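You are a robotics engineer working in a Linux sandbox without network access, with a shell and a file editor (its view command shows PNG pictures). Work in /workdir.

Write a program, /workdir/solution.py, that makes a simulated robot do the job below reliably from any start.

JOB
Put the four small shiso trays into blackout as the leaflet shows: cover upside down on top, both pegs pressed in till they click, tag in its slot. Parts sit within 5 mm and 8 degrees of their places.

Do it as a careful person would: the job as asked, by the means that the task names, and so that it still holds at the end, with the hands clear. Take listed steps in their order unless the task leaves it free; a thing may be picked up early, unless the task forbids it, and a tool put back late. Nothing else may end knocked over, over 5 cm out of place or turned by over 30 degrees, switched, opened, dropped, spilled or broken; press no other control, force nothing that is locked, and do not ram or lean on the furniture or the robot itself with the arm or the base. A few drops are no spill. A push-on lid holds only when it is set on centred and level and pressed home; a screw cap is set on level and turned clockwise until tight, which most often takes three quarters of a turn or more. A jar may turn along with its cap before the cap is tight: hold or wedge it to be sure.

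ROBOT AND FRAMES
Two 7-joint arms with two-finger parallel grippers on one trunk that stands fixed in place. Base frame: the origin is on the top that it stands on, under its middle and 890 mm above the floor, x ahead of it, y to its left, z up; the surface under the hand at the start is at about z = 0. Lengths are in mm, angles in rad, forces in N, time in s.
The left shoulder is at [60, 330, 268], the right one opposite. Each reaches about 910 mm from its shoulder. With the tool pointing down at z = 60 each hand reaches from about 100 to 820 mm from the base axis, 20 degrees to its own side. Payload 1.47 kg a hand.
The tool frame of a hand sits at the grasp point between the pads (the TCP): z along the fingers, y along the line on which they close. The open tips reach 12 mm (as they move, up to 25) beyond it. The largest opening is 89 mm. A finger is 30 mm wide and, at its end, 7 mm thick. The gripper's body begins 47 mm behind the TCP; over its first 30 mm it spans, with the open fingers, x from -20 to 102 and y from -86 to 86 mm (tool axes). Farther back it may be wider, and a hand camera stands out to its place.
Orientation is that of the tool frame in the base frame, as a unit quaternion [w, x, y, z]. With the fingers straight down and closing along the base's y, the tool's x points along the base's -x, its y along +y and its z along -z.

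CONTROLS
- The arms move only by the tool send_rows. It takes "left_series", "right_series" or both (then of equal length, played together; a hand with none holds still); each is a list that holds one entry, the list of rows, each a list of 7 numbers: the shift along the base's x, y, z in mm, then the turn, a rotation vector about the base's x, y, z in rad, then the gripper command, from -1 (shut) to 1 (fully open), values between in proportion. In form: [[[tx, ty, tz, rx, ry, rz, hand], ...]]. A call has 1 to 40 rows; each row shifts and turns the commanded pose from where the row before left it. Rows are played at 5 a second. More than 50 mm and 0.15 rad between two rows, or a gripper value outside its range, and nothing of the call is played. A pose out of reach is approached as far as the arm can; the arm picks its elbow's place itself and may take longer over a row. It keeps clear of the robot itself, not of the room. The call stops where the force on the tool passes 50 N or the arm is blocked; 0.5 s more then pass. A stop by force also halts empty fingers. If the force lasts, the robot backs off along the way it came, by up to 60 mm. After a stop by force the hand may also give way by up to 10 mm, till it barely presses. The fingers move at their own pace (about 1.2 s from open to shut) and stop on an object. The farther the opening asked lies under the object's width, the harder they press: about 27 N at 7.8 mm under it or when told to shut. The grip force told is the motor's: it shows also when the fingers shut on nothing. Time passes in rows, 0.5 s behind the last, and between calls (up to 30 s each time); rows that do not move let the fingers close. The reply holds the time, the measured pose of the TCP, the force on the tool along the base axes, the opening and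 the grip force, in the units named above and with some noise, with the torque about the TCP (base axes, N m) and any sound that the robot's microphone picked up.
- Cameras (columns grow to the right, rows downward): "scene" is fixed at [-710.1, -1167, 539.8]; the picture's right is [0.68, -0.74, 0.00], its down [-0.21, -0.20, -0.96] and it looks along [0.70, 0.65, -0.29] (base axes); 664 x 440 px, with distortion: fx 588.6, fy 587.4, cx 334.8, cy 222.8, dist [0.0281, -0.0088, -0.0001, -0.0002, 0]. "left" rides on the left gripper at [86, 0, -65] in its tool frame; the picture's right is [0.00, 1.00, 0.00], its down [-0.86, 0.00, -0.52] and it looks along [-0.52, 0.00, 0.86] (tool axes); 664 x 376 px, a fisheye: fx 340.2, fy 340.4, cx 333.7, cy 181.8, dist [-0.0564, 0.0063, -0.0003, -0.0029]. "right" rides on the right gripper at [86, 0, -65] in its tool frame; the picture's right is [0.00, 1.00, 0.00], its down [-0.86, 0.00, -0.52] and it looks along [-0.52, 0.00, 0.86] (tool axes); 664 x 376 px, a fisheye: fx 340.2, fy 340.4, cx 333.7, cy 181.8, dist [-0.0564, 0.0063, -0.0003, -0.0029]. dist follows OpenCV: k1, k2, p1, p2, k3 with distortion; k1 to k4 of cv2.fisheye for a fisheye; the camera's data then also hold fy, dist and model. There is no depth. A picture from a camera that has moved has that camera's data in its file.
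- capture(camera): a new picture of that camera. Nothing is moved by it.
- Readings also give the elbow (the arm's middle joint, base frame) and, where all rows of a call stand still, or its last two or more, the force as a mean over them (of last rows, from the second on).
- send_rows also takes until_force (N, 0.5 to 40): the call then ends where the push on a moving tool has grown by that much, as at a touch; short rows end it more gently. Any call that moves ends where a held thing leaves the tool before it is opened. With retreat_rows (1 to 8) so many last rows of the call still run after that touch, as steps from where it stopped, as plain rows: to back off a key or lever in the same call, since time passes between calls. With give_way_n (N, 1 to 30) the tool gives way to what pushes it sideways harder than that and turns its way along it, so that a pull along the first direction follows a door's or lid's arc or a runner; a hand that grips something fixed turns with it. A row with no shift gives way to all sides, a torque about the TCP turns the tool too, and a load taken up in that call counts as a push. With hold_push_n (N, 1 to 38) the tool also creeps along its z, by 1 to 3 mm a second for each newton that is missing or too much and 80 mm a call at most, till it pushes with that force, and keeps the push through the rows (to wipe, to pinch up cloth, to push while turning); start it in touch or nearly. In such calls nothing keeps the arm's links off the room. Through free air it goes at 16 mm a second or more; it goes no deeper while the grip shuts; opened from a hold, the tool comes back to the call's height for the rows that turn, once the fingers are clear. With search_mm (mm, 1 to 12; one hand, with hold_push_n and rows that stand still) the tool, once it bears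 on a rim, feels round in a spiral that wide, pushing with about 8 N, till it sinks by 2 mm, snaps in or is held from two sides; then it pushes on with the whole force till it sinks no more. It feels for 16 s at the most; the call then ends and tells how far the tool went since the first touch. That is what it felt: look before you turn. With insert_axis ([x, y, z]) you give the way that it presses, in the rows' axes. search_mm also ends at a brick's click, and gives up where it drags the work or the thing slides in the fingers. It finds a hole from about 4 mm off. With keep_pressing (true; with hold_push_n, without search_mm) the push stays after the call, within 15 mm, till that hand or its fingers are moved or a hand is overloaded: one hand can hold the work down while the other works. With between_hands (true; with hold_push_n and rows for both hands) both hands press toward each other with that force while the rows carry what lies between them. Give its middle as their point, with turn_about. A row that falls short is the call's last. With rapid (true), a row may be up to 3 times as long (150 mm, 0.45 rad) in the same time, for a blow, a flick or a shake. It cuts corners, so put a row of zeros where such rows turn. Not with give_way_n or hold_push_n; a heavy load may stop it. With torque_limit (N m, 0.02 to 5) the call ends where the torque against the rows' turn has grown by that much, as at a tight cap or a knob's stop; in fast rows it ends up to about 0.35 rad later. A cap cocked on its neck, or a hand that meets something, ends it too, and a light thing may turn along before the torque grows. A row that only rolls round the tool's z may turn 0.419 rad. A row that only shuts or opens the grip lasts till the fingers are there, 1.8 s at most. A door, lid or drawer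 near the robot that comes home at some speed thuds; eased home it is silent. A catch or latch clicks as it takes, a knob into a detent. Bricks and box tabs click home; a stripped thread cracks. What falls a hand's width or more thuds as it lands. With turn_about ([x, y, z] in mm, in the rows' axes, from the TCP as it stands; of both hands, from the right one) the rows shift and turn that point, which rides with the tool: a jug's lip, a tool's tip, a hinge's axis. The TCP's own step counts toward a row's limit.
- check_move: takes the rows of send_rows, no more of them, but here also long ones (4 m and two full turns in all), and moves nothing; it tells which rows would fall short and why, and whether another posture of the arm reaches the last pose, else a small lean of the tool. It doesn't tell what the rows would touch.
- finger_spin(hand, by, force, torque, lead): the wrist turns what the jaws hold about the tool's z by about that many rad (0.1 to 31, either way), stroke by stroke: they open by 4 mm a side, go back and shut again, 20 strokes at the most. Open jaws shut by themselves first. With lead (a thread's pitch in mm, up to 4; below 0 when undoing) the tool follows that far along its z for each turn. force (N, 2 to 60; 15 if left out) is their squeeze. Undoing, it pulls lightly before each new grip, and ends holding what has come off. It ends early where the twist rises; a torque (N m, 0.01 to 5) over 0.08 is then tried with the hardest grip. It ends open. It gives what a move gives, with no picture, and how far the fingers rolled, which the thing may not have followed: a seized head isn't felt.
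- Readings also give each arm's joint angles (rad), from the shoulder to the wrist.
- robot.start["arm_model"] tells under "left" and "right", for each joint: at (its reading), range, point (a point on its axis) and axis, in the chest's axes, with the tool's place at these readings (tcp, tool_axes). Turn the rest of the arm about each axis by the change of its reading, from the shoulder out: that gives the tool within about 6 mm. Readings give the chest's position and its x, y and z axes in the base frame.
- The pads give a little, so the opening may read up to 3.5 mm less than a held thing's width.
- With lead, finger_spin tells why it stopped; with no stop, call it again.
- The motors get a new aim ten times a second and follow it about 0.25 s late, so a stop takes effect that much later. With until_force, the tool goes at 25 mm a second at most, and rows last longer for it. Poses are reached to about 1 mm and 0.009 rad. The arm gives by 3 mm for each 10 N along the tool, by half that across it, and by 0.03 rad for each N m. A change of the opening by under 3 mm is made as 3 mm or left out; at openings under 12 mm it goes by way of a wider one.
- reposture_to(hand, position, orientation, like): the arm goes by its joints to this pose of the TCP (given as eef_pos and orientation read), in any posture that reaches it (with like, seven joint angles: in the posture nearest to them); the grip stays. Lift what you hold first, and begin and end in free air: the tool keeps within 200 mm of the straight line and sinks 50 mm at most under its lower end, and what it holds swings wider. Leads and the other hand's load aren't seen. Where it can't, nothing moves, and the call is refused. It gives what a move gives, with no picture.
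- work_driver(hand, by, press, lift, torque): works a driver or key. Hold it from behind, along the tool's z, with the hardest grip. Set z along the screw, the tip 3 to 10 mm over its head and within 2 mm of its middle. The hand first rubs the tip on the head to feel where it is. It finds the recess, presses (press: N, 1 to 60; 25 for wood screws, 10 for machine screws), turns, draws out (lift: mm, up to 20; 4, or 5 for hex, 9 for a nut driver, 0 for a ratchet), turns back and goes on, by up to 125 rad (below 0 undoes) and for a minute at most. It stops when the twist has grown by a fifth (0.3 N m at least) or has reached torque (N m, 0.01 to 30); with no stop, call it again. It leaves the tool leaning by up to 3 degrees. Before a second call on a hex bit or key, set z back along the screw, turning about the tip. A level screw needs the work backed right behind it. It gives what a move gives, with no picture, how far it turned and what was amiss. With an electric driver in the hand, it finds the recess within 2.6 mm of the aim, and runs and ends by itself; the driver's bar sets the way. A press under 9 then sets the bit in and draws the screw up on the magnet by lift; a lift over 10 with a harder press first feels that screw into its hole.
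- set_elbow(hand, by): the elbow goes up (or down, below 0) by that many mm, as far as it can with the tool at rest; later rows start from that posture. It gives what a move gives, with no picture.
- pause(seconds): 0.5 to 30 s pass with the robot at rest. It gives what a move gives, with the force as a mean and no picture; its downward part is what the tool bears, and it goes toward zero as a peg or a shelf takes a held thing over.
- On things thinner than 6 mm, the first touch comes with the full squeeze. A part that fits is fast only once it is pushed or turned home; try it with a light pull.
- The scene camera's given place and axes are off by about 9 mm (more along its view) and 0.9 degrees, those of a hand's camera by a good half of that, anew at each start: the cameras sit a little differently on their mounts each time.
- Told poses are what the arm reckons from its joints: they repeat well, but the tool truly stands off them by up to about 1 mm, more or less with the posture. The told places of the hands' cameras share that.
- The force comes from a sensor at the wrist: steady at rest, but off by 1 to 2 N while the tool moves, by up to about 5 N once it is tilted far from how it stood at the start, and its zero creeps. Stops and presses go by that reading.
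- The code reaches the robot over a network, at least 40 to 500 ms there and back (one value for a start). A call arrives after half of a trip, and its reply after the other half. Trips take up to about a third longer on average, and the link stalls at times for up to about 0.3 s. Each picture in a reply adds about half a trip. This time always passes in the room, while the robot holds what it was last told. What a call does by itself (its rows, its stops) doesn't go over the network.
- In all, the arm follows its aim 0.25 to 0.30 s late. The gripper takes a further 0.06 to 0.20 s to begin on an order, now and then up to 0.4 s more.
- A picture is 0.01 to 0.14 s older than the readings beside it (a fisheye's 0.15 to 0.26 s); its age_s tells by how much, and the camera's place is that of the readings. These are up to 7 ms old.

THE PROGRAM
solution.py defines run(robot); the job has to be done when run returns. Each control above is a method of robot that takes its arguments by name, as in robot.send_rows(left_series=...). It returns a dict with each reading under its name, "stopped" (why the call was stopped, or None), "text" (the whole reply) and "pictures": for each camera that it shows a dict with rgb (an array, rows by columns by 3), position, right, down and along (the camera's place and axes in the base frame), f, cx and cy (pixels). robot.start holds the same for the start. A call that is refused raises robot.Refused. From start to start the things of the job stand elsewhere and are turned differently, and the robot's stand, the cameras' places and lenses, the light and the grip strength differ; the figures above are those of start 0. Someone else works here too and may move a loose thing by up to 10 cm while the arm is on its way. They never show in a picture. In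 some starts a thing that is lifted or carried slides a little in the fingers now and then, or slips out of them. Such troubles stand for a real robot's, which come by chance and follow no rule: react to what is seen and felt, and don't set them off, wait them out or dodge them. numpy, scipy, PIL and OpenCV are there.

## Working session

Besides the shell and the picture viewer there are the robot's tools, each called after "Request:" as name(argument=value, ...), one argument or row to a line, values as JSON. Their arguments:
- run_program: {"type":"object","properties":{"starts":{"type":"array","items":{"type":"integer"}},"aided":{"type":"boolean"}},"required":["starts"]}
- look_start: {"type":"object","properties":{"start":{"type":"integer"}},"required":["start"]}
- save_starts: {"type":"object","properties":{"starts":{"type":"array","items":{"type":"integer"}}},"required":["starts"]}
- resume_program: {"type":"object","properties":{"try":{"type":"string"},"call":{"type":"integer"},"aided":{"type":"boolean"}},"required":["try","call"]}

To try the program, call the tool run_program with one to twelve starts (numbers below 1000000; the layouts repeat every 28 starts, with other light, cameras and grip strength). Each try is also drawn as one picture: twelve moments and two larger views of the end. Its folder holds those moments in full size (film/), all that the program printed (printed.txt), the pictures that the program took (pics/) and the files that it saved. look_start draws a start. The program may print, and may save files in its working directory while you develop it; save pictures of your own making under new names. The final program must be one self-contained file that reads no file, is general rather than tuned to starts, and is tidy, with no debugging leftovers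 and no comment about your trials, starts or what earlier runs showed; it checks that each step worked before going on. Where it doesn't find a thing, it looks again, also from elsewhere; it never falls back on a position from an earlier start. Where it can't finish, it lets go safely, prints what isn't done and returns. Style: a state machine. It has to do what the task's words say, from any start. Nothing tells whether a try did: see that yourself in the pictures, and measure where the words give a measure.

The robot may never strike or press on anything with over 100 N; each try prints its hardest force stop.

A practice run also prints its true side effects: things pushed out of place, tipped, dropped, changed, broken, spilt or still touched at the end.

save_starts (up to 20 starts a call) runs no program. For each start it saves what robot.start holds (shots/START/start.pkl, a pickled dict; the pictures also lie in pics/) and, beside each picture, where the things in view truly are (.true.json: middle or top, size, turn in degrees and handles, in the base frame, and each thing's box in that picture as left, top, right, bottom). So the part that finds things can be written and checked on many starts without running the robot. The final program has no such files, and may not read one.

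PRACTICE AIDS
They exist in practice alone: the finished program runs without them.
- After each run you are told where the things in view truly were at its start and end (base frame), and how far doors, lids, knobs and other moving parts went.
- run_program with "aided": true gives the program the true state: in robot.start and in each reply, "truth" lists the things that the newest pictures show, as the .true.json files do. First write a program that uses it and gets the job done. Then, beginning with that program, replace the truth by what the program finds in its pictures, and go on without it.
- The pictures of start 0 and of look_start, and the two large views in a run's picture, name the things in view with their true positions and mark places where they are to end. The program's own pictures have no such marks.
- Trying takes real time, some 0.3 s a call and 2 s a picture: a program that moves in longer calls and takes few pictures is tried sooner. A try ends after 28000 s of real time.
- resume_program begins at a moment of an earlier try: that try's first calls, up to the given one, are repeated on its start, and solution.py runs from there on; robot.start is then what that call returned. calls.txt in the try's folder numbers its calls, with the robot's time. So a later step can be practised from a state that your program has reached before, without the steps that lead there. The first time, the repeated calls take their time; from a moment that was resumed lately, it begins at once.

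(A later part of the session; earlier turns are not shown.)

```bash
cd /workdir && cat src/c_parts.py src/f_plans.py
```

```text
# ---------------------------------------------------------------- the parts
# Watering tray ("tray") and cover: origin in the middle of the rim plane, z out of the open side,
# ears along y; the tray's slot lies toward +x. Small tray ("pot"): origin under its middle.
# Peg: origin under the head, z toward the head's top. Tag: origin at the stem's end, x across the plate.

BOARD_TOP = 8.0
TRAY_DEPTH, EAR_END, EAR_WIDTH, EAR_THICK, HOLE, SLOT = 40.0, 147.0, 25.5, 6.0, 134.0, 131.0
SEATS = {"orange": (1, -1), "blue": (1, 1), "purple": (-1, -1), "pink": (-1, 1)}
SEAT_OFFSET, SEAT_DEPTH = 54.8, 34.0
PEGS = ("peg 1", "peg 2")
PARTS = ("tray", *SEATS, "cover", *PEGS, "tag")
PIVOT = vec(0, HOLE, -EAR_THICK / 2)
KNOB_WIDTH, HEAD_WIDTH, HEAD_LENGTH, SHANK_LENGTH, PEG_PROUD = 18.0, 18.0, 18.0, 18.0, 8.0
TAG_WIDTH, TAG_THICK, STEM_WIDTH, STEM_LENGTH, PLATE_MIDDLE = 46.0, 3.0, 9.5, 22.5, vec(1.5, 0, 36)
TURNED_OVER, LYING = (np.zeros(3), np.diag([-1.0, 1.0, -1.0])), np.column_stack([Z, -Y, X])
ON_ITS_HEAD = Z * HEAD_LENGTH, np.diag([1.0, -1.0, -1.0])

COVER_SPHERES = np.array([(x, y, -20, 22) for x in np.linspace(-98, 98, 6) for y in np.linspace(-98, 98, 6)]
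                         + [(0, HOLE, -3, 13), (0, -HOLE, -3, 13)])
POT_SPHERES = np.array([(x, y, 20, 20) for x in (-35, 0, 35) for y in (-35, 0, 35)], float)
PEG_SPHERES = np.array([(0, 0, -12, 6.0)])
TAG_SPHERES = np.array([(0, 0, 5, 5), (0, -14, 36, 10), (0, 14, 36, 10)], float)


def placed(spheres, pose):
    return np.column_stack([spheres[:, :3] @ pose[1].T + pose[0], spheres[:, 3]])


def spun(pose, angle):
    """The pose turned about its own z."""
    return pose[0], pose[1] @ turn(Z * angle)


def fingers_at(tip, along, closing, width):
    """The tool pose that has the finger tips at a point when they are `width` apart."""
    return tip - along * tip_length(width), tool_axes(along, closing)


def ear_grasp(angle, sign, reach=8.0, offset=6.0):
    """Across the round ear at +y; set off the middle of the pads, it lets the cover turn from 35 to -90 degrees.

    At 0 the fingers point along the ear; at positive angles the wrist is on the open side."""
    along, across = -Y * np.cos(angle) - Z * np.sin(angle), Z * np.cos(angle) - Y * np.sin(angle)
    return fingers_at(PIVOT + along * reach + across * offset, along, X * sign, EAR_WIDTH)


def knob_grasp(tilt, sign):
    along = -Z * np.cos(tilt) - X * np.sin(tilt)
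    return fingers_at(Z * 56 + along * (8 - 10 * np.sin(tilt)), along, Y * sign, KNOB_WIDTH)


def corner_grasp(corner, tilt, closing, width):
    """Fingers that lean by `tilt` toward +x, with the lower corner of their ends at a point."""
    along, across = -Z * np.cos(tilt) - X * np.sin(tilt), X * np.cos(tilt) - Z * np.sin(tilt)
    return fingers_at(corner - across * 15, along, closing, width)


def standing_peg_grasp(tilt, sign):
    return corner_grasp(vec(np.interp(tilt / DEG, [0, 45], [15, 5]), 0, 2.5), tilt, Y * sign, HEAD_WIDTH)


def lying_peg_grasp(tilt, sign):
    """Across the head of a peg whose x points up, with the fingers clear of the top under it."""
    return corner_grasp(vec(30 * np.cos(tilt) - 7.2, 0, np.interp(tilt / DEG, [32, 45], [10.5, 13]) - 30 * np.sin(tilt)), tilt, Y * sign, HEAD_WIDTH)


def peg_outline(angle):
    """How far a lying peg reaches either way along a level line at `angle` to its cross direction."""
    reach = np.array([(y, z) for y in (-9, 9) for z in (0, HEAD_LENGTH)] + [(0, -SHANK_LENGTH)]) @ vec(np.cos(angle), np.sin(angle))
    return reach.min(), reach.max()


def peg_pinch(angle, offset, tilt, sign):
    """Fingers that close on a lying peg along such a line, set off sideways from the middle of its head."""
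    closing, side = Y * np.cos(angle) + Z * np.sin(angle), Z * np.cos(angle) - Y * np.sin(angle)
    ground = closing * np.mean(peg_outline(angle)) + side * 9 * side[2] - X * 9, np.column_stack([-side, closing, X])
    return compose(ground, corner_grasp(vec(15 - tilt / DEG / 3 + offset, 0, 2), tilt, Y * sign, HEAD_WIDTH))


def peg_press(tilt, sign):
    """Shut fingers on the head's top."""
    return corner_grasp(vec(0 if tilt else 15, 0, HEAD_LENGTH), tilt, Y * sign, 0)


def standing_tag_grasp(tilt, sign):
    """On the upper half of the plate, which stands clear of the cover's skirt."""
    corner = vec(np.interp(tilt / DEG, [0, 20, 62], [15, 10, -5]), 0, 37.5)
    return compose(level([0, 0, 0], 90 * DEG), corner_grasp(corner, tilt, Y * sign, 3))


def lying_tag_grasp(tilt, sign, height=37, width=TAG_WIDTH):
    """Across a tag whose x points up, with the fingers leaning toward its upper end, or away from that if `tilt` is negative."""
    ground = spun((vec(-TAG_THICK / 2, 0, height), LYING), np.pi * (tilt < 0))
    return compose(ground, corner_grasp(vec(0 if tilt else 15, 0, 0.2), abs(tilt), Y * sign, width))


def raised(pivot, facing, angle):
    """The cover held at `pivot`, turned by `angle` from open side up; half way its open side looks toward `facing`."""
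    ear = -facing * np.cos(angle) + Z * np.sin(angle)
    normal = facing * np.sin(angle) + Z * np.cos(angle)
    axes = np.column_stack([np.cross(ear, normal), ear, normal])
    return pivot - axes @ PIVOT, axes


def stands(pose):
    return pose[1][2, 2] > 0.5


def lies(pose):
    """Whether a peg or the tag lies flat, which is with its x up."""
    return pose[1][2, 0] > 0.7


def plate(tag):
    return tag[0] + tag[1][:, 2] * PLATE_MIDDLE[2]


def tag_at(middle, axes):
    return middle - axes[:, 2] * PLATE_MIDDLE[2], axes


def kind(name):
    return "pot" if name in SEATS else name.split()[0]


LEAFLET_LEAN = turn(Y * 28.3 * DEG)
SHELL = [Box((0, 0, -6), (240, 240, 12), 3), Box((0, 0, -14), (215, 215, 28), 6), Box((0, 0, -20), (209, 209, 40), 6)]
EARS = Box((0, 0, -3), (25, 292, 6))
BOARD = Box((0, 0, -4), (320, 920, 8))
SHELVES = [Box((620, y, 500), (500, 700, 1400)) for y in (-900, 900)]
BULK = {"unseen": [Box((450, 0, 130), (600, 2200, 300)), *[box.placed(level([320, 0, 0], 0)) for box in SHELVES]],
        "board": [BOARD, Box((-138, 285, 10), (24, 100, 22)), Box((-138, 400, 13), (20, 32, 26)), *SHELVES],
        "leaflet": [Box(LEAFLET_LEAN @ vec(52, 0, 155), (120, 440, 320), 0, LEAFLET_LEAN)],
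        "bottle": [Box((0, 0, 100), (104, 104, 280), 40)],
        "tray": SHELL, "cover": SHELL,
        "pot": [Box((0, 0, 22), (107, 107, 44), 8), Box((0, 0, 50), (18, 18, 26), 4)],
        "peg": [Box((0, 0, 9), (18, 18, 18), 5), Box((0, 0, -9), (8, 8, 18), 3)],
        "tag": [Box((0, 0, 36), (4, 46, 28))]}

SMALL, FOOT = {"peg": HEAD_WIDTH, "tag": TAG_THICK}, {"tray": TRAY_DEPTH, "cover": TRAY_DEPTH, "board": BOARD_TOP}
# Tops that things lie on: whose it is, its middle, its half sides and the kinds that it bears.
TOPS = [("board", (0, 0, 0), (160, 460), ("tray", "cover", "pot", *SMALL)), ("board", (-138, 285, 20.5), (12, 50), SMALL),
        ("tray", (0, 0, -SEAT_DEPTH), (100, 100), ("pot",)), ("tray", (0, 0, 0), (100, 100), ("cover",)),
        ("cover", (0, 0, -TRAY_DEPTH), (103, 103), SMALL)]


class Scene(dict):
    """The pose of each thing as last seen, and where the parts belong."""

    def floor(self, name, point):
        """Height of the top on which a thing would lie at a point; parts count as lying on the board till that is found."""
        heights = [BOARD_TOP if "board" not in self and name in ("tray", "cover", *SEATS) else 0.0]
        for other, middle, half, bears in TOPS:
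            if other in self and kind(name) in bears:
                top, axes = compose(self[other], level(middle, 0))
                heights += [top[2]] * bool((np.abs((point - top) @ axes)[:2] < half).all())
        return max(heights)

    def resting(self, name, pose):
        """The nearest pose in which a thing lies flat on the top under it, or a small one stands in its hole."""
        (position, axes), small = pose, kind(name) in SMALL
        if small and abs(axes[2, 2]) < 0.7:
            along = unit(axes[:, 2] * [1, 1, 0])
            floor = self.floor(name, position + along * (33 if name == "tag" else 7))
            if name == "tag" and abs(axes[2, 1]) > 0.7:
                up = Z * np.sign(axes[2, 1])
                return at_height((position, np.column_stack([np.cross(up, along), up, along])), floor + TAG_WIDTH / 2)
            return at_height((position, np.column_stack([Z, np.cross(along, Z), along])), floor + SMALL[kind(name)] / 2)
        upright = level(position, yaw_of(pose))
        if name == "tag":
            return self.socket(pose) or at_height(upright, self.floor(name, position))
        if axes[2, 2] < 0:
            return at_height((position, upright[1] @ np.diag([1.0, -1.0, -1.0])), self.floor(name, position) + HEAD_LENGTH * small)
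        if not small:
            return at_height(upright, self.floor(name, position) + FOOT.get(name, 0))
        hole = min((place(end)[0] for place in (self.rack, self.hole) for end in (1, -1)), key=lambda hole: np.linalg.norm(hole - position))
        if hole[2] > 45:
            return level([*hole[:2], np.clip(position[2], hole[2], hole[2] + PEG_PROUD)], 0)
        return level([*position[:2], hole[2]], 0)

    def seat(self, colour):
        return compose(self["tray"], level([*vec(*SEATS[colour]) * SEAT_OFFSET, -SEAT_DEPTH], 0))

    def lid(self):
        return compose(self["tray"], TURNED_OVER)

    def hole(self, end):
        """The pose of a peg that is home; its x points away from the tray."""
        return compose(self["tray"], level([0, end * HOLE, EAR_THICK], end * 90 * DEG))

    def rack(self, end):
        """The pose of a peg in one of the two holes of the board's peg rack."""
        return compose(self["board"], level([-138, 285 + 30 * end, 21], 0))

    def holder(self):
        """The pose of the tag in the board's holder."""
        return compose(self["board"], level([-138.3, 400, 4], 0))

    def slot(self):
        return compose(self["tray"], level([SLOT, 0, -STEM_LENGTH], 0))

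    def socket(self, tag):
        """The holder or the slot, if a tag with that pose stands in it."""
        return next((place for place in (self.holder(), self.slot()) if stands(tag) and np.linalg.norm(place[0] - tag[0]) < 15), None)

    def offset(self, name, place):
        """Where a part is in the frame of a place, and by how much it is tilted and turned against it."""
        position, axes = compose(inverse(place), self[name])
        return position, np.arccos(np.clip(axes[2, 2], -1, 1)), bearing(axes[:, 0])

    def seated(self, colour):
        position, tilt, twist = self.offset(colour, self.seat(colour))
        return np.abs(position).max() < 3.5 and tilt < 4 * DEG and abs(wrap(twist, 90 * DEG)) < 5 * DEG

    def cover_hole(self, end):
        """The top of the hole in that ear of the laid cover which is nearer to the tray's."""
        holes = [self["cover"][0] + self["cover"][1] @ vec(0, y, -EAR_THICK) for y in (HOLE, -HOLE)]
        return min(holes, key=lambda hole: np.linalg.norm(hole - self.hole(end)[0]))

    def misfit(self, end):
        """How far that hole of the cover lies beside the tray's."""
        return np.linalg.norm((self.cover_hole(end) - self.hole(end)[0])[:2])

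    def covered(self, slack):
        """Whether the cover lies upside down on the tray, with its holes on average within `slack` of the tray's."""
        position, tilt, _ = self.offset("cover", self.lid())
        return tilt < 6 * DEG and abs(position[2]) < 9 and self.misfit(1) + self.misfit(-1) < 2 * slack

    def peg_in(self, place):
        """The peg that stands in a hole, if there is one."""
        for name in filter(self.get, PEGS):
            position, tilt, _ = self.offset(name, place)
            if np.linalg.norm(position[:2]) < 10 and position[2] < 24 and tilt < 25 * DEG:
                return name
        return None

    def tagged(self):
        position, tilt, twist = self.offset("tag", self.slot())
        return np.abs(position).max() < 4 and tilt < 8 * DEG and abs(wrap(twist, np.pi)) < 8 * DEG

    def obstacles(self, *without):
        """Boxes for all things but the named ones; "ears" names the ears of tray and cover."""
        ears = [] if "ears" in without else [EARS]
        return [box.placed(self[name]) for name in self if name not in without
                for box in BULK[kind(name)] + (ears if name in ("tray", "cover") else [])]


# ---------------------------------------------------------------- planning the steps
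# The choice of each option is a function that gives its path for the scene as last seen.

# By how much the fingers open wider than what they are to grip.
PLAY = {"pot": 26, "cover": 14.5, "peg": 8, "tag": 11}
POT_OPENING, EAR_OPENING = KNOB_WIDTH + PLAY["pot"], EAR_WIDTH + PLAY["cover"]
LOADS = {"pot": POT_SPHERES, "cover": COVER_SPHERES, "peg": PEG_SPHERES, "tag": TAG_SPHERES}
READY, CARRY_HEIGHT = 65.0, 100.0
# Pinched by an ear, the cover turns in the fingers under its weight; friction holds it between two angles.
DROOP, HANGING = 64 * DEG, 97 * DEG
# Pinched deep by upright fingers, it sags by this much and locks.
SAG = 20 * DEG
COVER_HANG, TRIP_OVERLAP = EAR_END + HOLE, 5.0
RAISED, TRIPPED = 6, 11
EASY = 3.3


def option(path_of, penalty, *arguments):
    def choice():
        return path_of(*arguments)
    choice.arguments = arguments
    return choice, choice(), penalty


def visit(tool):
    """Tool poses: ready, at work, withdrawn."""
    return [shifted(tool, Z * READY), tool, shifted(tool, Z * READY)]


def pick_and_place(start, goal, grasp, lift, detour=0.0):
    """Tool poses: ready, grasp, lifted, on the way, over the goal, at the goal, withdrawn."""
    first, last = compose(start, grasp), compose(goal, grasp)
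    up, over = (shifted(tool, Z * max(lift - part[0][2], 45)) for tool, part in ((first, start), (last, goal)))
    return [shifted(first, Z * READY), first, up, shifted(between(up, over, 0.5), X * detour), over, last, shifted(last, Z * READY)]


def raising(cover, tilt, lean):
    """Stations (cover, grasp angle) on which its +y ear is lifted round the other one till it hangs.

    The fingers start `tilt` off upright, leaning away from the cover, and end leaning by `lean` toward its open side."""
    up = cover[1][2, 2] > 0
    foot = cover[0] + cover[1] @ (vec(0, -158, -TRAY_DEPTH) if up else vec(0, -EAR_END, 0))
    chord = cover[0] + cover[1] @ PIVOT - foot
    out, slope = unit(chord * [1, 1, 0]), np.arcsin(unit(chord)[2])
    sense, droop = (1, DROOP) if up else (-1, np.pi - HANGING)
    stations = [(cover, sense * (90 * DEG - tilt))]
    for fraction, rise in ((0.35, 0), (0.7, 0), (1, 0), (1, 1)):
        angle = slope + (droop - slope) * fraction
        pivot = foot + (out * np.cos(angle) + Z * np.sin(angle)) * np.interp(fraction, [0, 1], [np.linalg.norm(chord), COVER_HANG + 12])
        pivot[2] = max(foot[2], BOARD_TOP) + COVER_HANG + 25 if rise else pivot[2]
        stations.append((raised(pivot, -out * sense, angle if up else np.pi - angle), sense * (90 * DEG - tilt - angle)))
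< truncated lines 301-333 >
... (swing * f + bend[2])) @ a[1]), angle)
            for f, bend in zip((0, 1 / 3, 2 / 3, 1), np.pad(bends, ((1, 1), (0, 0))))]


def ear_path(stations, sign):
    poses = [compose(pose, ear_grasp(angle, sign)) for pose, angle in stations]
    return [shifted(poses[0], Z * READY), *poses, shifted(poses[-1], Z * READY)]


def peg_pinches():
    """Sets of (grasp, penalty) by which a lying peg is moved as it lies, each with the width that it grips; the plainest first."""
    for tilt, angle in itertools.product(vec(0, 25, 45) * DEG, vec(0, 90, 20, -20, 75, 105, 40, -40) * DEG):
        offsets = (0, -6, 6, -11, 11) if tilt == 0 else (0, -3, 3)
        yield [(peg_pinch(angle + half, offset, tilt, sign), abs(offset) / 25 + abs(np.sin(2 * angle)))
               for offset in offsets for sign in (1, -1) for half in ((0, np.pi) if tilt else (0,))], np.ptp(peg_outline(angle))


def tag_pinches(flat):
    """The same for the tag: by the plate's edges or by the stem if it lies flat, else by its faces."""
    if not flat:
        yield [(compose(level([0, 0, 0], half), standing_tag_grasp(tilt * DEG, sign)), 0)
               for tilt in (0, 20, 50, 75, 90) for half in (0, np.pi) for sign in (1, -1)], TAG_THICK
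    for tilts in ((0,), (20, -20), (40, -40)) if flat else ():
        yield [(lying_tag_grasp(tilt * DEG, sign), 0) for tilt in tilts for sign in (1, -1)], TAG_WIDTH
        yield [(lying_tag_grasp(tilt * DEG, sign, np.interp(tilt, [-20, 0, 20], [8, 5, 17]), STEM_WIDTH), 0.5) for tilt in tilts for sign in (1, -1)], STEM_WIDTH


def room_for(spheres, obstacles):
    return min((box.distance(spheres[:, :3]) - spheres[:, 3]).min() for box in obstacles)


def cheapest(plans, count=6):
    return list(itertools.islice(plans, count))


def cost_of(pair):
    return pair[0].cost + pair[1].cost + 0.1 * np.abs(pair[0].exit - pair[1].entry).max()


class Planner:
    """Finds clear paths for each step, cheapest first."""

    def __init__(self, link, scene):
        self.link, self.scene = link, scene
        self.arms = list(link.arms.values())

    def either_arm(self, options, obstacles, opening, guesses=8):
        return sorted((p for arm in self.arms for p in arm.plans(options, obstacles, opening, guesses=guesses)), key=lambda p: p.cost)

    def transfers(self, options, obstacles, opening, load_of):
        """The best ways to carry a part along paths from `pick_and_place`."""
        return cheapest(p for p in self.either_arm(options, obstacles, opening) if p.carries(load_of(p), 2, 4, obstacles))

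    def view(self, arms, target, distance, azimuths, slants):
        """Ways to have a hand's camera look at a point, so far off the vertical; the azimuth is the side on which it rides."""
        def path(azimuth, slant):
            axes = turn(Z * azimuth) @ turn(Y * (slant - CAMERA_SLANT)) @ np.diag([1.0, -1.0, -1.0])
            return [(target - axes @ (CAMERA_PLACE + distance * CAMERA_AIM), axes)]

        options = [option(path, k / 2, azimuth * DEG, slant * DEG) for azimuth in azimuths for k, slant in enumerate(slants)]
        return sorted((p for arm in arms for p in arm.plans(options, self.scene.obstacles(), FULL_OPENING, guesses=16)), key=lambda p: p.cost)

    def pot(self, colour):
        scene = self.scene

        def path(azimuth, tilt, sign, quarter, detour):
            grasp = compose(level([0, 0, 0], azimuth), knob_grasp(tilt, sign))
            return pick_and_place(scene[colour], spun(scene.seat(colour), quarter), grasp, CARRY_HEIGHT, detour)

        def load_of(plan):
            return placed(POT_SPHERES, compose(inverse(plan.path[1]), scene[colour]))

        twist = yaw_of(scene[colour]) - yaw_of(scene["tray"])
        quarters = [q for q in np.arange(4) * 90 * DEG if abs(wrap(q - twist)) < 130 * DEG]
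        for tilts, detours in (([0], [0, -80]), ([0, 25 * DEG], [0, 110]), ([0, 25 * DEG, 40 * DEG], [-150, 0, 200])):
            options = [option(path, tilt + abs(detour) / 400 + 0.2 * abs(wrap(quarter - twist)), azimuth, tilt, sign, quarter, detour)
                       for azimuth in np.arange(0, 360, 30) * DEG for tilt in tilts for sign in ((1, -1) if tilt else (1,))
                       for quarter in quarters for detour in detours]
            plans = self.transfers(options, scene.obstacles(colour), POT_OPENING, load_of)
            if plans and (plans[0].cost < 1.6 or len(tilts) > 1):
                break
        return plans

    def lay_downs(self):
        """Each (arm, sign, lean, end, tilt, skew) with which the hanging cover can be laid on the tray."""
        obstacles, found = self.scene.obstacles("ears", "cover"), []
        for skews in ([0], [-5 * DEG, 5 * DEG], [-10 * DEG, 10 * DEG]):
            for arm, sign, lean in itertools.product(self.arms, (1, -1), vec(-20, 5, 30) * DEG):
                options = [(way, ear_path(laying(self.scene["tray"], lean, *way), sign)[1:], 0)
                           for way in itertools.product((1, -1), (0, 25 * DEG), skews)]
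                load = placed(COVER_SPHERES, inverse(ear_grasp(hanging_grasp(lean), sign)))
                ways = {p.choice for p in arm.plans(options, obstacles, EAR_OPENING, guesses=20) if p.carries(load, 0, 1, [])}
                found += [(arm, sign, lean, *way) for way in sorted(ways)]
            if found:
                break
        return found

    def raisings(self, covers, arm, sign, lean):
        """Plans to raise the cover from any of these poses; their choice is (index, half turn, tilt)."""
        tilts = vec(55, 65) * DEG if covers[0][1][2, 2] > 0 else vec(0, 25) * DEG
        options = [((k, half, tilt), ear_path(raising(spun(cover, half), tilt, lean), sign)[:-1], tilt - tilts[0])
                   for k, cover in enumerate(covers) for half in (0, np.pi) for tilt in tilts]
        return arm.plans(options, self.scene.obstacles("ears", "cover"), EAR_OPENING, guesses=20 if len(covers) == 1 else 4)

    def cover(self, lay_downs, rounds=8):
        """Ways to raise the cover by an ear till it hangs, carry it over and lay it down the other way up."""
        scene, rng = self.scene, self.link.rng
        obstacles, hindrances = scene.obstacles("ears", "cover"), scene.obstacles("cover") + ROBOT_STAND

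        def stations(lean, half, tilt, end, last_tilt, skew, long_way, bends, height):
            rise, fall = raising(spun(scene["cover"], half), tilt, lean), laying(scene["tray"], lean, end, last_tilt, skew)
            return rise + carrying(rise[-1], fall[0], long_way, bends, height) + fall

        def path(sign, *way):
            return ear_path(stations(*way), sign)

        def free(poses):
            swept = [placed(COVER_SPHERES, between(a, b, f)) for a, b in zip(poses, poses[1:]) for f in np.linspace(0, 1, 5)]
            return room_for(np.vstack(swept), hindrances) > 0

        def clear_of_arms(plan):
            sign, lean = plan.choice.arguments[:2]
            return plan.carries(placed(COVER_SPHERES, inverse(ear_grasp(hanging_grasp(lean), sign))), RAISED, TRIPPED, [])

        ends = []
        for grip, falls in itertools.groupby(lay_downs, lambda way: way[:3]):
            rises = sorted({p.choice[1:] for p in self.raisings([scene["cover"]], *grip)})
            ends += [(*grip, *rise, *fall[3:]) for fall in falls for rise in rises]
        plans = []
        for attempt in range(rounds if ends else 0):
            bends = (rng.normal(0, 1, (2, 3)) * vec(70, 50, 0.4) + vec(30, 0, 0)) * (attempt % 4 > 0)
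            options = {arm: [] for arm in self.arms}
            for (arm, sign, *way), long_way in itertools.product(ends, (False, True)):
                for height in (40, 100):
                    poses = [pose for pose, _ in stations(*way, long_way, bends, height)[RAISED - 1:TRIPPED]]
                    swing = abs(swing_between(poses[0], poses[-1], long_way))
                    if swing < 4.8 and free(poses[:-1]):
                        length = sum(np.linalg.norm(a[0] - b[0]) for a, b in zip(poses, poses[1:]))
                        options[arm].append(option(path, swing / 5 + length / 800 + (way[2] + way[4] - 1) * 1.2, sign, *way, long_way, bends, height))
                        break
            for arm in self.arms:
                plans += cheapest(filter(clear_of_arms, arm.plans(options[arm], obstacles, EAR_OPENING)), 2)
            if plans and min(p.cost for p in plans) < 2.8 + 0.15 * attempt:
                break
        return sorted(plans, key=lambda p: p.cost)

    def free_spots(self, name, xs, yaws, room):
        """Poses on the board with room to spare for a lying peg, the open cover, or the tag as it rests now."""
        scene, part = self.scene, self.scene[name]
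        axes = LYING if name in PEGS else np.eye(3) if name == "cover" else scene.resting(name, part)[1]
        spots = [scene.resting(name, compose(scene["board"], (vec(x, y, 0), turn(Z * yaw) @ axes)))
                 for x in xs for y in np.arange(-420, 421, 60) for yaw in yaws]
        others = scene.obstacles(name, "board") + [box.placed(scene["board"]) for box in BULK["board"] if box is not BOARD]
        return [spot for spot in spots if room_for(placed(LOADS[kind(name)], spot), others) > room
                and np.linalg.norm(spot[0] - part[0]) + 100 * np.linalg.norm(rotvec(spot[1] @ part[1].T)) > 25]

    def cover_shift(self, lay_downs):
        """Ways to carry the cover, open side up, to a place from which it can be laid on the tray."""
        scene, now = self.scene, self.scene["cover"]
        spots = self.free_spots("cover", (-20, 30), np.arange(0, 180, 22.5) * DEG, 12)
        ease = {}
        for grip in {way[:3] for way in lay_downs} if spots else ():
            for p in self.raisings(spots, *grip):
                ease[p.choice[0]] = min(p.cost, ease.get(p.choice[0], np.inf))

        def path(k, half, goal_half, sign, lift):
            grasp = ear_grasp(90 * DEG, sign, 11, -3.5)
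            return pick_and_place(spun(scene["cover"], half), spun(spots[k], goal_half), grasp, lift)

        def load_of(plan):
            held = inverse(ear_grasp(90 * DEG, plan.choice.arguments[3], 11, -3.5))
            sagging = compose(held, (PIVOT - turn(X * SAG) @ PIVOT, turn(X * SAG)))
            return np.vstack([placed(COVER_SPHERES, held), placed(COVER_SPHERES, sagging)])

        best = sorted(ease, key=lambda k: ease[k] + np.linalg.norm(spots[k][0] - now[0]) / 500)
        for k in best[:14]:
            options = [option(path, abs(wrap(yaw_of(now) + half - yaw_of(spots[k]) - goal_half)) / 3 + lift / 200, k, half, goal_half, sign, lift)
                       for half in (0, np.pi) for goal_half in (0, np.pi) for sign in (1, -1) for lift in (170, 235)]
            plans = self.transfers(options, scene.obstacles("ears", "cover"), EAR_OPENING, load_of)
            if plans and Planner(self.link, Scene(scene, cover=spots[k])).cover(lay_downs, 4):
                return plans
        return []

    def fetch_and_set(self, name, goal, grasps, width, pick_turns=((0, 0),), place_turns=((0, 0),)):
        """Pairs of plans that take a small part and set it at `goal()`; the arm may change its posture in between.

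        `grasps` are pairs (grasp, penalty); the turns are pairs (angle about the part's z, penalty)."""
        def fetch(k, angle):
            return visit(compose(spun(self.scene[name], angle), grasps[k][0]))

        def deliver(k, angle):
            return visit(compose(spun(goal(), angle), grasps[k][0]))

        obstacles, opening, pairs = self.scene.obstacles(name, "ears"), width + PLAY[kind(name)], []
        for arm in self.arms:
            options = [option(fetch, cost + grasps[k][1], k, angle) for k in range(len(grasps)) for angle, cost in pick_turns]
            picks = arm.plans(options, obstacles, opening)
            for k in {p.choice.arguments[0] for p in picks}:
                places = arm.plans([option(deliver, cost, k, angle) for angle, cost in place_turns], obstacles, opening)
                pairs += itertools.product(cheapest((p for p in picks if p.choice.arguments[0] == k), 3), cheapest(places, 3))
        return sorted(pairs, key=cost_of)

    def upright(self, name, goal):
        """Ways to stand a peg or the tag in the hole where it has the pose `goal()` once it is home."""
        def grasps(grasp, tilts, penalty):
            return [(grasp(tilt * DEG, sign), tilt * penalty) for tilt in tilts for sign in (1, -1)]

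        standing = stands(self.scene[name])
        if name == "tag":
            turns = [(0, 0), (np.pi, 0)]
            if lies(self.scene[name]):
                return self.fetch_and_set(name, goal, grasps(lying_tag_grasp, (32, 45, 56), 0), TAG_WIDTH, place_turns=turns)
            return self.fetch_and_set(name, goal, grasps(standing_tag_grasp, (0, 20, 35, 50, 62), 1 / 40), TAG_THICK, turns, turns)
        ways = grasps(standing_peg_grasp, (0, 22, 45), 1 / 30) if standing else grasps(lying_peg_grasp, (32, 45), 0)
        pick_turns = [(angle * DEG, 0) for angle in (range(0, 360, 30) if standing else [0])]
        place_turns = [(angle * DEG, abs(angle) / 80) for angle in range(-120, 121, 20)]
        return self.fetch_and_set(name, lambda: shifted(goal(), Z * PEG_PROUD), ways, HEAD_WIDTH, pick_turns, place_turns)

    def shift(self, name, goal):
        """Ways to lay a peg or the tag at a place from which it can be stood at `goal()`."""
        spots = self.free_spots(name, (-50, 30), np.arange(0, 360, 90) * DEG, 70)
        spots.sort(key=lambda spot: np.linalg.norm(spot[0] - goal()[0]) + np.linalg.norm(spot[0] - self.scene[name][0]) / 2)
        onward = ((spot, Planner(self.link, Scene(self.scene, **{name: spot})).upright(name, goal)) for spot in spots[:32])
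        for spot in cheapest((spot for spot, pairs in onward if pairs and cost_of(pairs[0]) < EASY - 0.3), 1):
            if name in PEGS and self.scene[name][1][2, 2] < -0.5:
                grasps = [(compose(ON_ITS_HEAD, standing_peg_grasp(45 * DEG, sign)), 0) for sign in (1, -1)]
                return self.fetch_and_set(name, lambda: shifted(spot, Z * 9), grasps, HEAD_WIDTH, [(k * 30 * DEG, 0) for k in range(12)])
            pairs = []
            for grasps, width in tag_pinches(lies(self.scene[name])) if name == "tag" else peg_pinches():
                pairs += self.fetch_and_set(name, lambda: spot, grasps, width)
                if pairs and min(map(cost_of, pairs)) < EASY:
                    break
            return sorted(pairs, key=cost_of)
        return []

    def press(self, name, end):
        """Ways to press on the head of a peg that stands in its hole."""
        def path(azimuth, tilt, sign):
            return visit(compose(spun(self.scene.hole(end), azimuth), peg_press(tilt, sign)))

        options = [option(path, tilt / 15, azimuth * DEG, tilt * DEG, sign)
                   for azimuth in range(-120, 121, 30) for tilt in (0, 20, 40) for sign in (1, -1)]
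        return cheapest(self.either_arm(options, self.scene.obstacles(name), 0))
```

```bash
cd /workdir && sed -n 50,90p src/f_plans.py; cat src/d_shapes.py
```

```text
        angle = slope + (droop - slope) * fraction
        pivot = foot + (out * np.cos(angle) + Z * np.sin(angle)) * np.interp(fraction, [0, 1], [np.linalg.norm(chord), COVER_HANG + 12])
        pivot[2] = max(foot[2], BOARD_TOP) + COVER_HANG + 25 if rise else pivot[2]
        stations.append((raised(pivot, -out * sense, angle if up else np.pi - angle), sense * (90 * DEG - tilt - angle)))
    return stations + [(raised(pivot, -out * sense, HANGING), hanging_grasp(lean))]


def hanging_grasp(lean):
    return lean + 90 * DEG - HANGING


def laying(tray, lean, end, tilt, skew):
    """Stations on which the hanging cover trips over the end of one ear of the tray and comes down toward `end`.

    With `skew` it comes down turned about that ear's hole."""
    facing = turn(Z * skew) @ tray[1][:, 1] * end
    trip, stations = tray[0] - tray[1][:, 1] * end * HOLE - facing * (EAR_END - HOLE), []
    for angle, back in zip(vec(83, 83, 68, 52, 36, 22, 10, abs(skew) / DEG / 8) * DEG, (22, 0, 0, 0, 0, 0, 0, 0)):
        length = COVER_HANG - np.interp(angle / DEG, [20, 60], [0, TRIP_OVERLAP])
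        pivot = trip + (facing * np.cos(angle) + Z * np.sin(angle)) * length + (Z * np.cos(angle) - facing * np.sin(angle)) * EAR_THICK / 2
        grasp = np.interp(angle / DEG, [0, 83], [tilt - 90 * DEG, hanging_grasp(lean)])
        stations.append((raised(pivot - facing * back, facing, np.pi - angle), grasp))
    return stations


def swing_between(a, b, long_way):
    swing = wrap(bearing(b[1][:, 2]) - bearing(a[1][:, 2]))
    return swing - 2 * np.pi * np.sign(swing) * long_way


def carrying(first, last, long_way, bends, height):
    """Stations between two hanging ones, with the cover's lower end at `height`.

    `bends` has two rows (x, y, turn) by which the way leaves the straight one."""
    (a, angle), (b, _) = first, last
    swing = swing_between(a, b, long_way)
    return [((vec(*(a[0] + (b[0] - a[0]) * f)[:2] + bend[:2], height + EAR_END), turn(Z * (swing * f + bend[2])) @ a[1]), angle)
            for f, bend in zip((0, 1 / 3, 2 / 3, 1), np.pad(bends, ((1, 1), (0, 0))))]


def ear_path(stations, sign):


# ---------------------------------------------------------------- how the things look

# Hue and its spread in degrees, and the saturation from which a pixel counts in full.
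HUES = {"green": (97, 22, 0.5), "orange": (24, 9, 0.5), "yellow": (42, 9, 0.5), "blue": (225, 18, 0.5), "purple": (285, 20, 0.5),
        "pink": (338, 15, 0.5), "moss": (115, 18, 0.3)}


def ramp(value, zero, one):
    return np.clip((value - zero) / (one - zero), 0, 1)


def likeness(colour, rgb):
    """How much pixels (rows, columns, 3; from 0 to 1) look like a colour."""
    hue, saturation, value = cv2.split(cv2.cvtColor(rgb, cv2.COLOR_RGB2HSV))
    if colour in HUES:
        middle, width, vivid = HUES[colour]
        return ramp(np.abs(wrap(hue - middle, 360)), 1.8 * width, width) * ramp(saturation, 0.4 * vivid, vivid) * ramp(value, 0.06, 0.14)
    light = rgb @ np.float32([0.3, 0.5, 0.2])
    if colour == "black":
        return -1.2 * np.log(light + 0.12) - 1.5 * likeness("green", rgb)
    if colour == "grey":
        return -2.5 * np.log(light + 0.04) * ramp(saturation, 0.5, 0.3)
    return ramp(np.log(light + 0.04), -1.3, -0.3) * ramp(saturation, 0.5, 0.3) * 1.5


class Solid:
    """A convex piece of a thing. Its outline is sought in its colour; one without a colour only hides others.

    A piece that `stands_out` shows also in front of the thing's other pieces."""

    def __init__(self, colour, *corners, stands_out=False):
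        corners = np.vstack(corners)
        hull = ConvexHull(corners)
        face, k = np.nonzero(hull.neighbors > np.arange(len(hull.neighbors))[:, None])
        self.colour, self.stands_out, self.middle = colour, stands_out, corners.mean(0)
        self.radius = np.linalg.norm(corners - self.middle, axis=1).max()
        self.planes = np.unique(hull.equations.round(6), axis=0)
        self.sides = hull.equations[[face, hull.neighbors[face, k]]]
        self.ends = corners[[hull.simplices[face, (k + 1) % 3], hull.simplices[face, (k + 2) % 3]]]

    def outline(self, eye, spacing):
        """Points on the outline as seen from `eye`, so many rad apart, and the outward normals there."""
        facing = self.sides @ np.r_[eye, 1] > 0
        a, b = self.ends[:, facing[0] != facing[1]]
        across = np.cross(unit(a - eye), unit(b - eye))
        lengths = np.linalg.norm(across, axis=1)
        total = np.r_[0, np.cumsum(lengths)]
        at = np.arange(spacing / 2, total[-1], max(spacing, total[-1] / 200))
        k = np.searchsorted(total, at) - 1
        points, normals = a[k] + (b - a)[k] * ((at - total[k]) / lengths[k])[:, None], across[k] / lengths[k, None]
        return points, normals * np.sign(((points - self.middle) * normals).sum(1, keepdims=True))

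    def depths(self, eye, rays):
        """How far unit rays from `eye` go till they meet the piece."""
        depths, offset = np.full(len(rays), np.inf), self.middle - eye
        near = np.flatnonzero(np.maximum(rays @ offset, 0) ** 2 >= offset @ offset - self.radius ** 2)
        if len(near):
            rate = rays[near] @ self.planes[:, :3].T
            at = -(self.planes @ np.r_[eye, 1]) / np.where(rate == 0, 1e-12, rate)
            first, last = np.where(rate < 0, at, -np.inf).max(1), np.where(rate < 0, np.inf, at).min(1)
            depths[near] = np.where((first < last) & (first > 0), first, np.inf)
        return depths


def ring(half, radius, z, centre=(0, 0), steps=4):
    """Corners of a level rectangle with these half sides, rounded in so many steps."""
    return np.array([heading((quarter + k / steps) * 90 * DEG) * radius + [*centre + vec(*signs) * (np.array(half) - radius), z]
                     for quarter, signs in enumerate([(1, 1), (-1, 1), (-1, -1), (1, -1)]) for k in range(steps + 1)])


def disc(radius, z, centre=(0, 0)):
    return ring(radius, radius, z, centre, 5)


def block(xs, ys, zs):
    return np.array(list(itertools.product(xs, ys, zs)), float)


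def shell(colour, tub):
    """The watering tray or the cover: skirt, tub and two ears."""
    return [Solid(colour, ring(119.4, 24.5, 0, steps=3), ring(119.6, 24.7, -12.3, steps=3)),
            Solid(tub, ring(108.5, 13, -12.3, steps=3), ring(103, 11, -38.5, steps=3)),
            *[Solid(colour, disc(12.75, 0.6, (0, end * HOLE)), disc(12.75, -5.2, (0, end * HOLE)), block((-11, 11), [end * 119], (0.6, -5.2)))
              for end in (1, -1)]]


def pot(colour):
    """A small tray: rim, tub, knob and seedlings."""
    return [Solid(colour, ring(53.1, 21.6, 29.8, steps=3), ring(53.5, 22, 26.9, steps=3)), Solid(None, ring(46, 14, 26.9), ring(43, 14, 0)),
            Solid(colour, disc(9, 63), disc(6, 30), stands_out=True), Solid(None, ring(40, 10, 30), ring(38, 10, 42))]


@functools.lru_cache
def lettering(step):
    """The print on either face of the tag's plate, without the plate's rim, in pixels of `step` mm."""
    face = np.ones((240, 420), np.float32)
    words = [("S", 24, 96), ("H", 108, 181), ("I", 195, 213), ("S", 228, 300), ("O", 305, 394), ("DARK", 27, 180), ("2", 197, 228), ("DAYS", 244, 392)]
    for k, (word, left, right) in enumerate(words):
        top, bottom = (17, 104) if k < 5 else (165, 207)
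        ink = cv2.putText(np.zeros((120, 400), np.uint8), word, (10, 100), cv2.FONT_HERSHEY_SIMPLEX, 3, 255, 13)
        x, y, width, height = cv2.boundingRect(ink)
        face[top:bottom, left:right] -= cv2.resize(ink[y:y + height, x:x + width], (right - left, bottom - top)) / 255
    return cv2.resize(face, None, fx=0.1 / step, fy=0.1 / step, interpolation=cv2.INTER_AREA)


GRAIN = np.random.default_rng(0).normal(0, 0.008, (128, 128)).astype(np.float32)
SHAPES = {
    "tray": shell("green", None) + [Solid("green", block((124, 137), (-9.7, 9.7), (1.2, -26.5))), Solid("green", block((119, 125), (-9.7, 9.7), (1.2, -10)))],
    "cover": shell("black", "black"),
    **{colour: pot(colour) for colour in SEATS},
    **dict.fromkeys(PEGS, [Solid("yellow", disc(9.25, -0.2), disc(7.8, 9)), Solid("yellow", disc(7.8, 9), disc(9.25, 16.2), disc(8.45, 18.4)),
                           Solid("yellow", disc(3.7, 0), disc(3.7, -12.7), disc(1.5, -17.65))]),
    "tag": [Solid("white", block((-1.5, 1.5), (-23, 23), (22, 50))), Solid(None, block((-1.5, 1.5), (-5, 5), (0, 22)))],
    "board": [Solid("white", ring((160.3, 460.3), 14, 0), ring((160.3, 460.3), 14, -1)),
              Solid("grey", block((-150, -126.4), (235, 335), (0, 20.5)), stands_out=True),
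              Solid("grey", block((-145.3, -131.3), (389.7, 410.5), (0, 26.3)), stands_out=True)],
    "leaflet": [Solid("white", block((0, 1), (-211, 211), (0, 304)) @ LEAFLET_LEAN.T)],
    "bottle": [Solid("moss", [(x, y, z) for x, z in ((-33.6, 208), (-33.6, 228.3), (37, 225), (48, 190)) for y in (-11.4, 11.4)])]}
```

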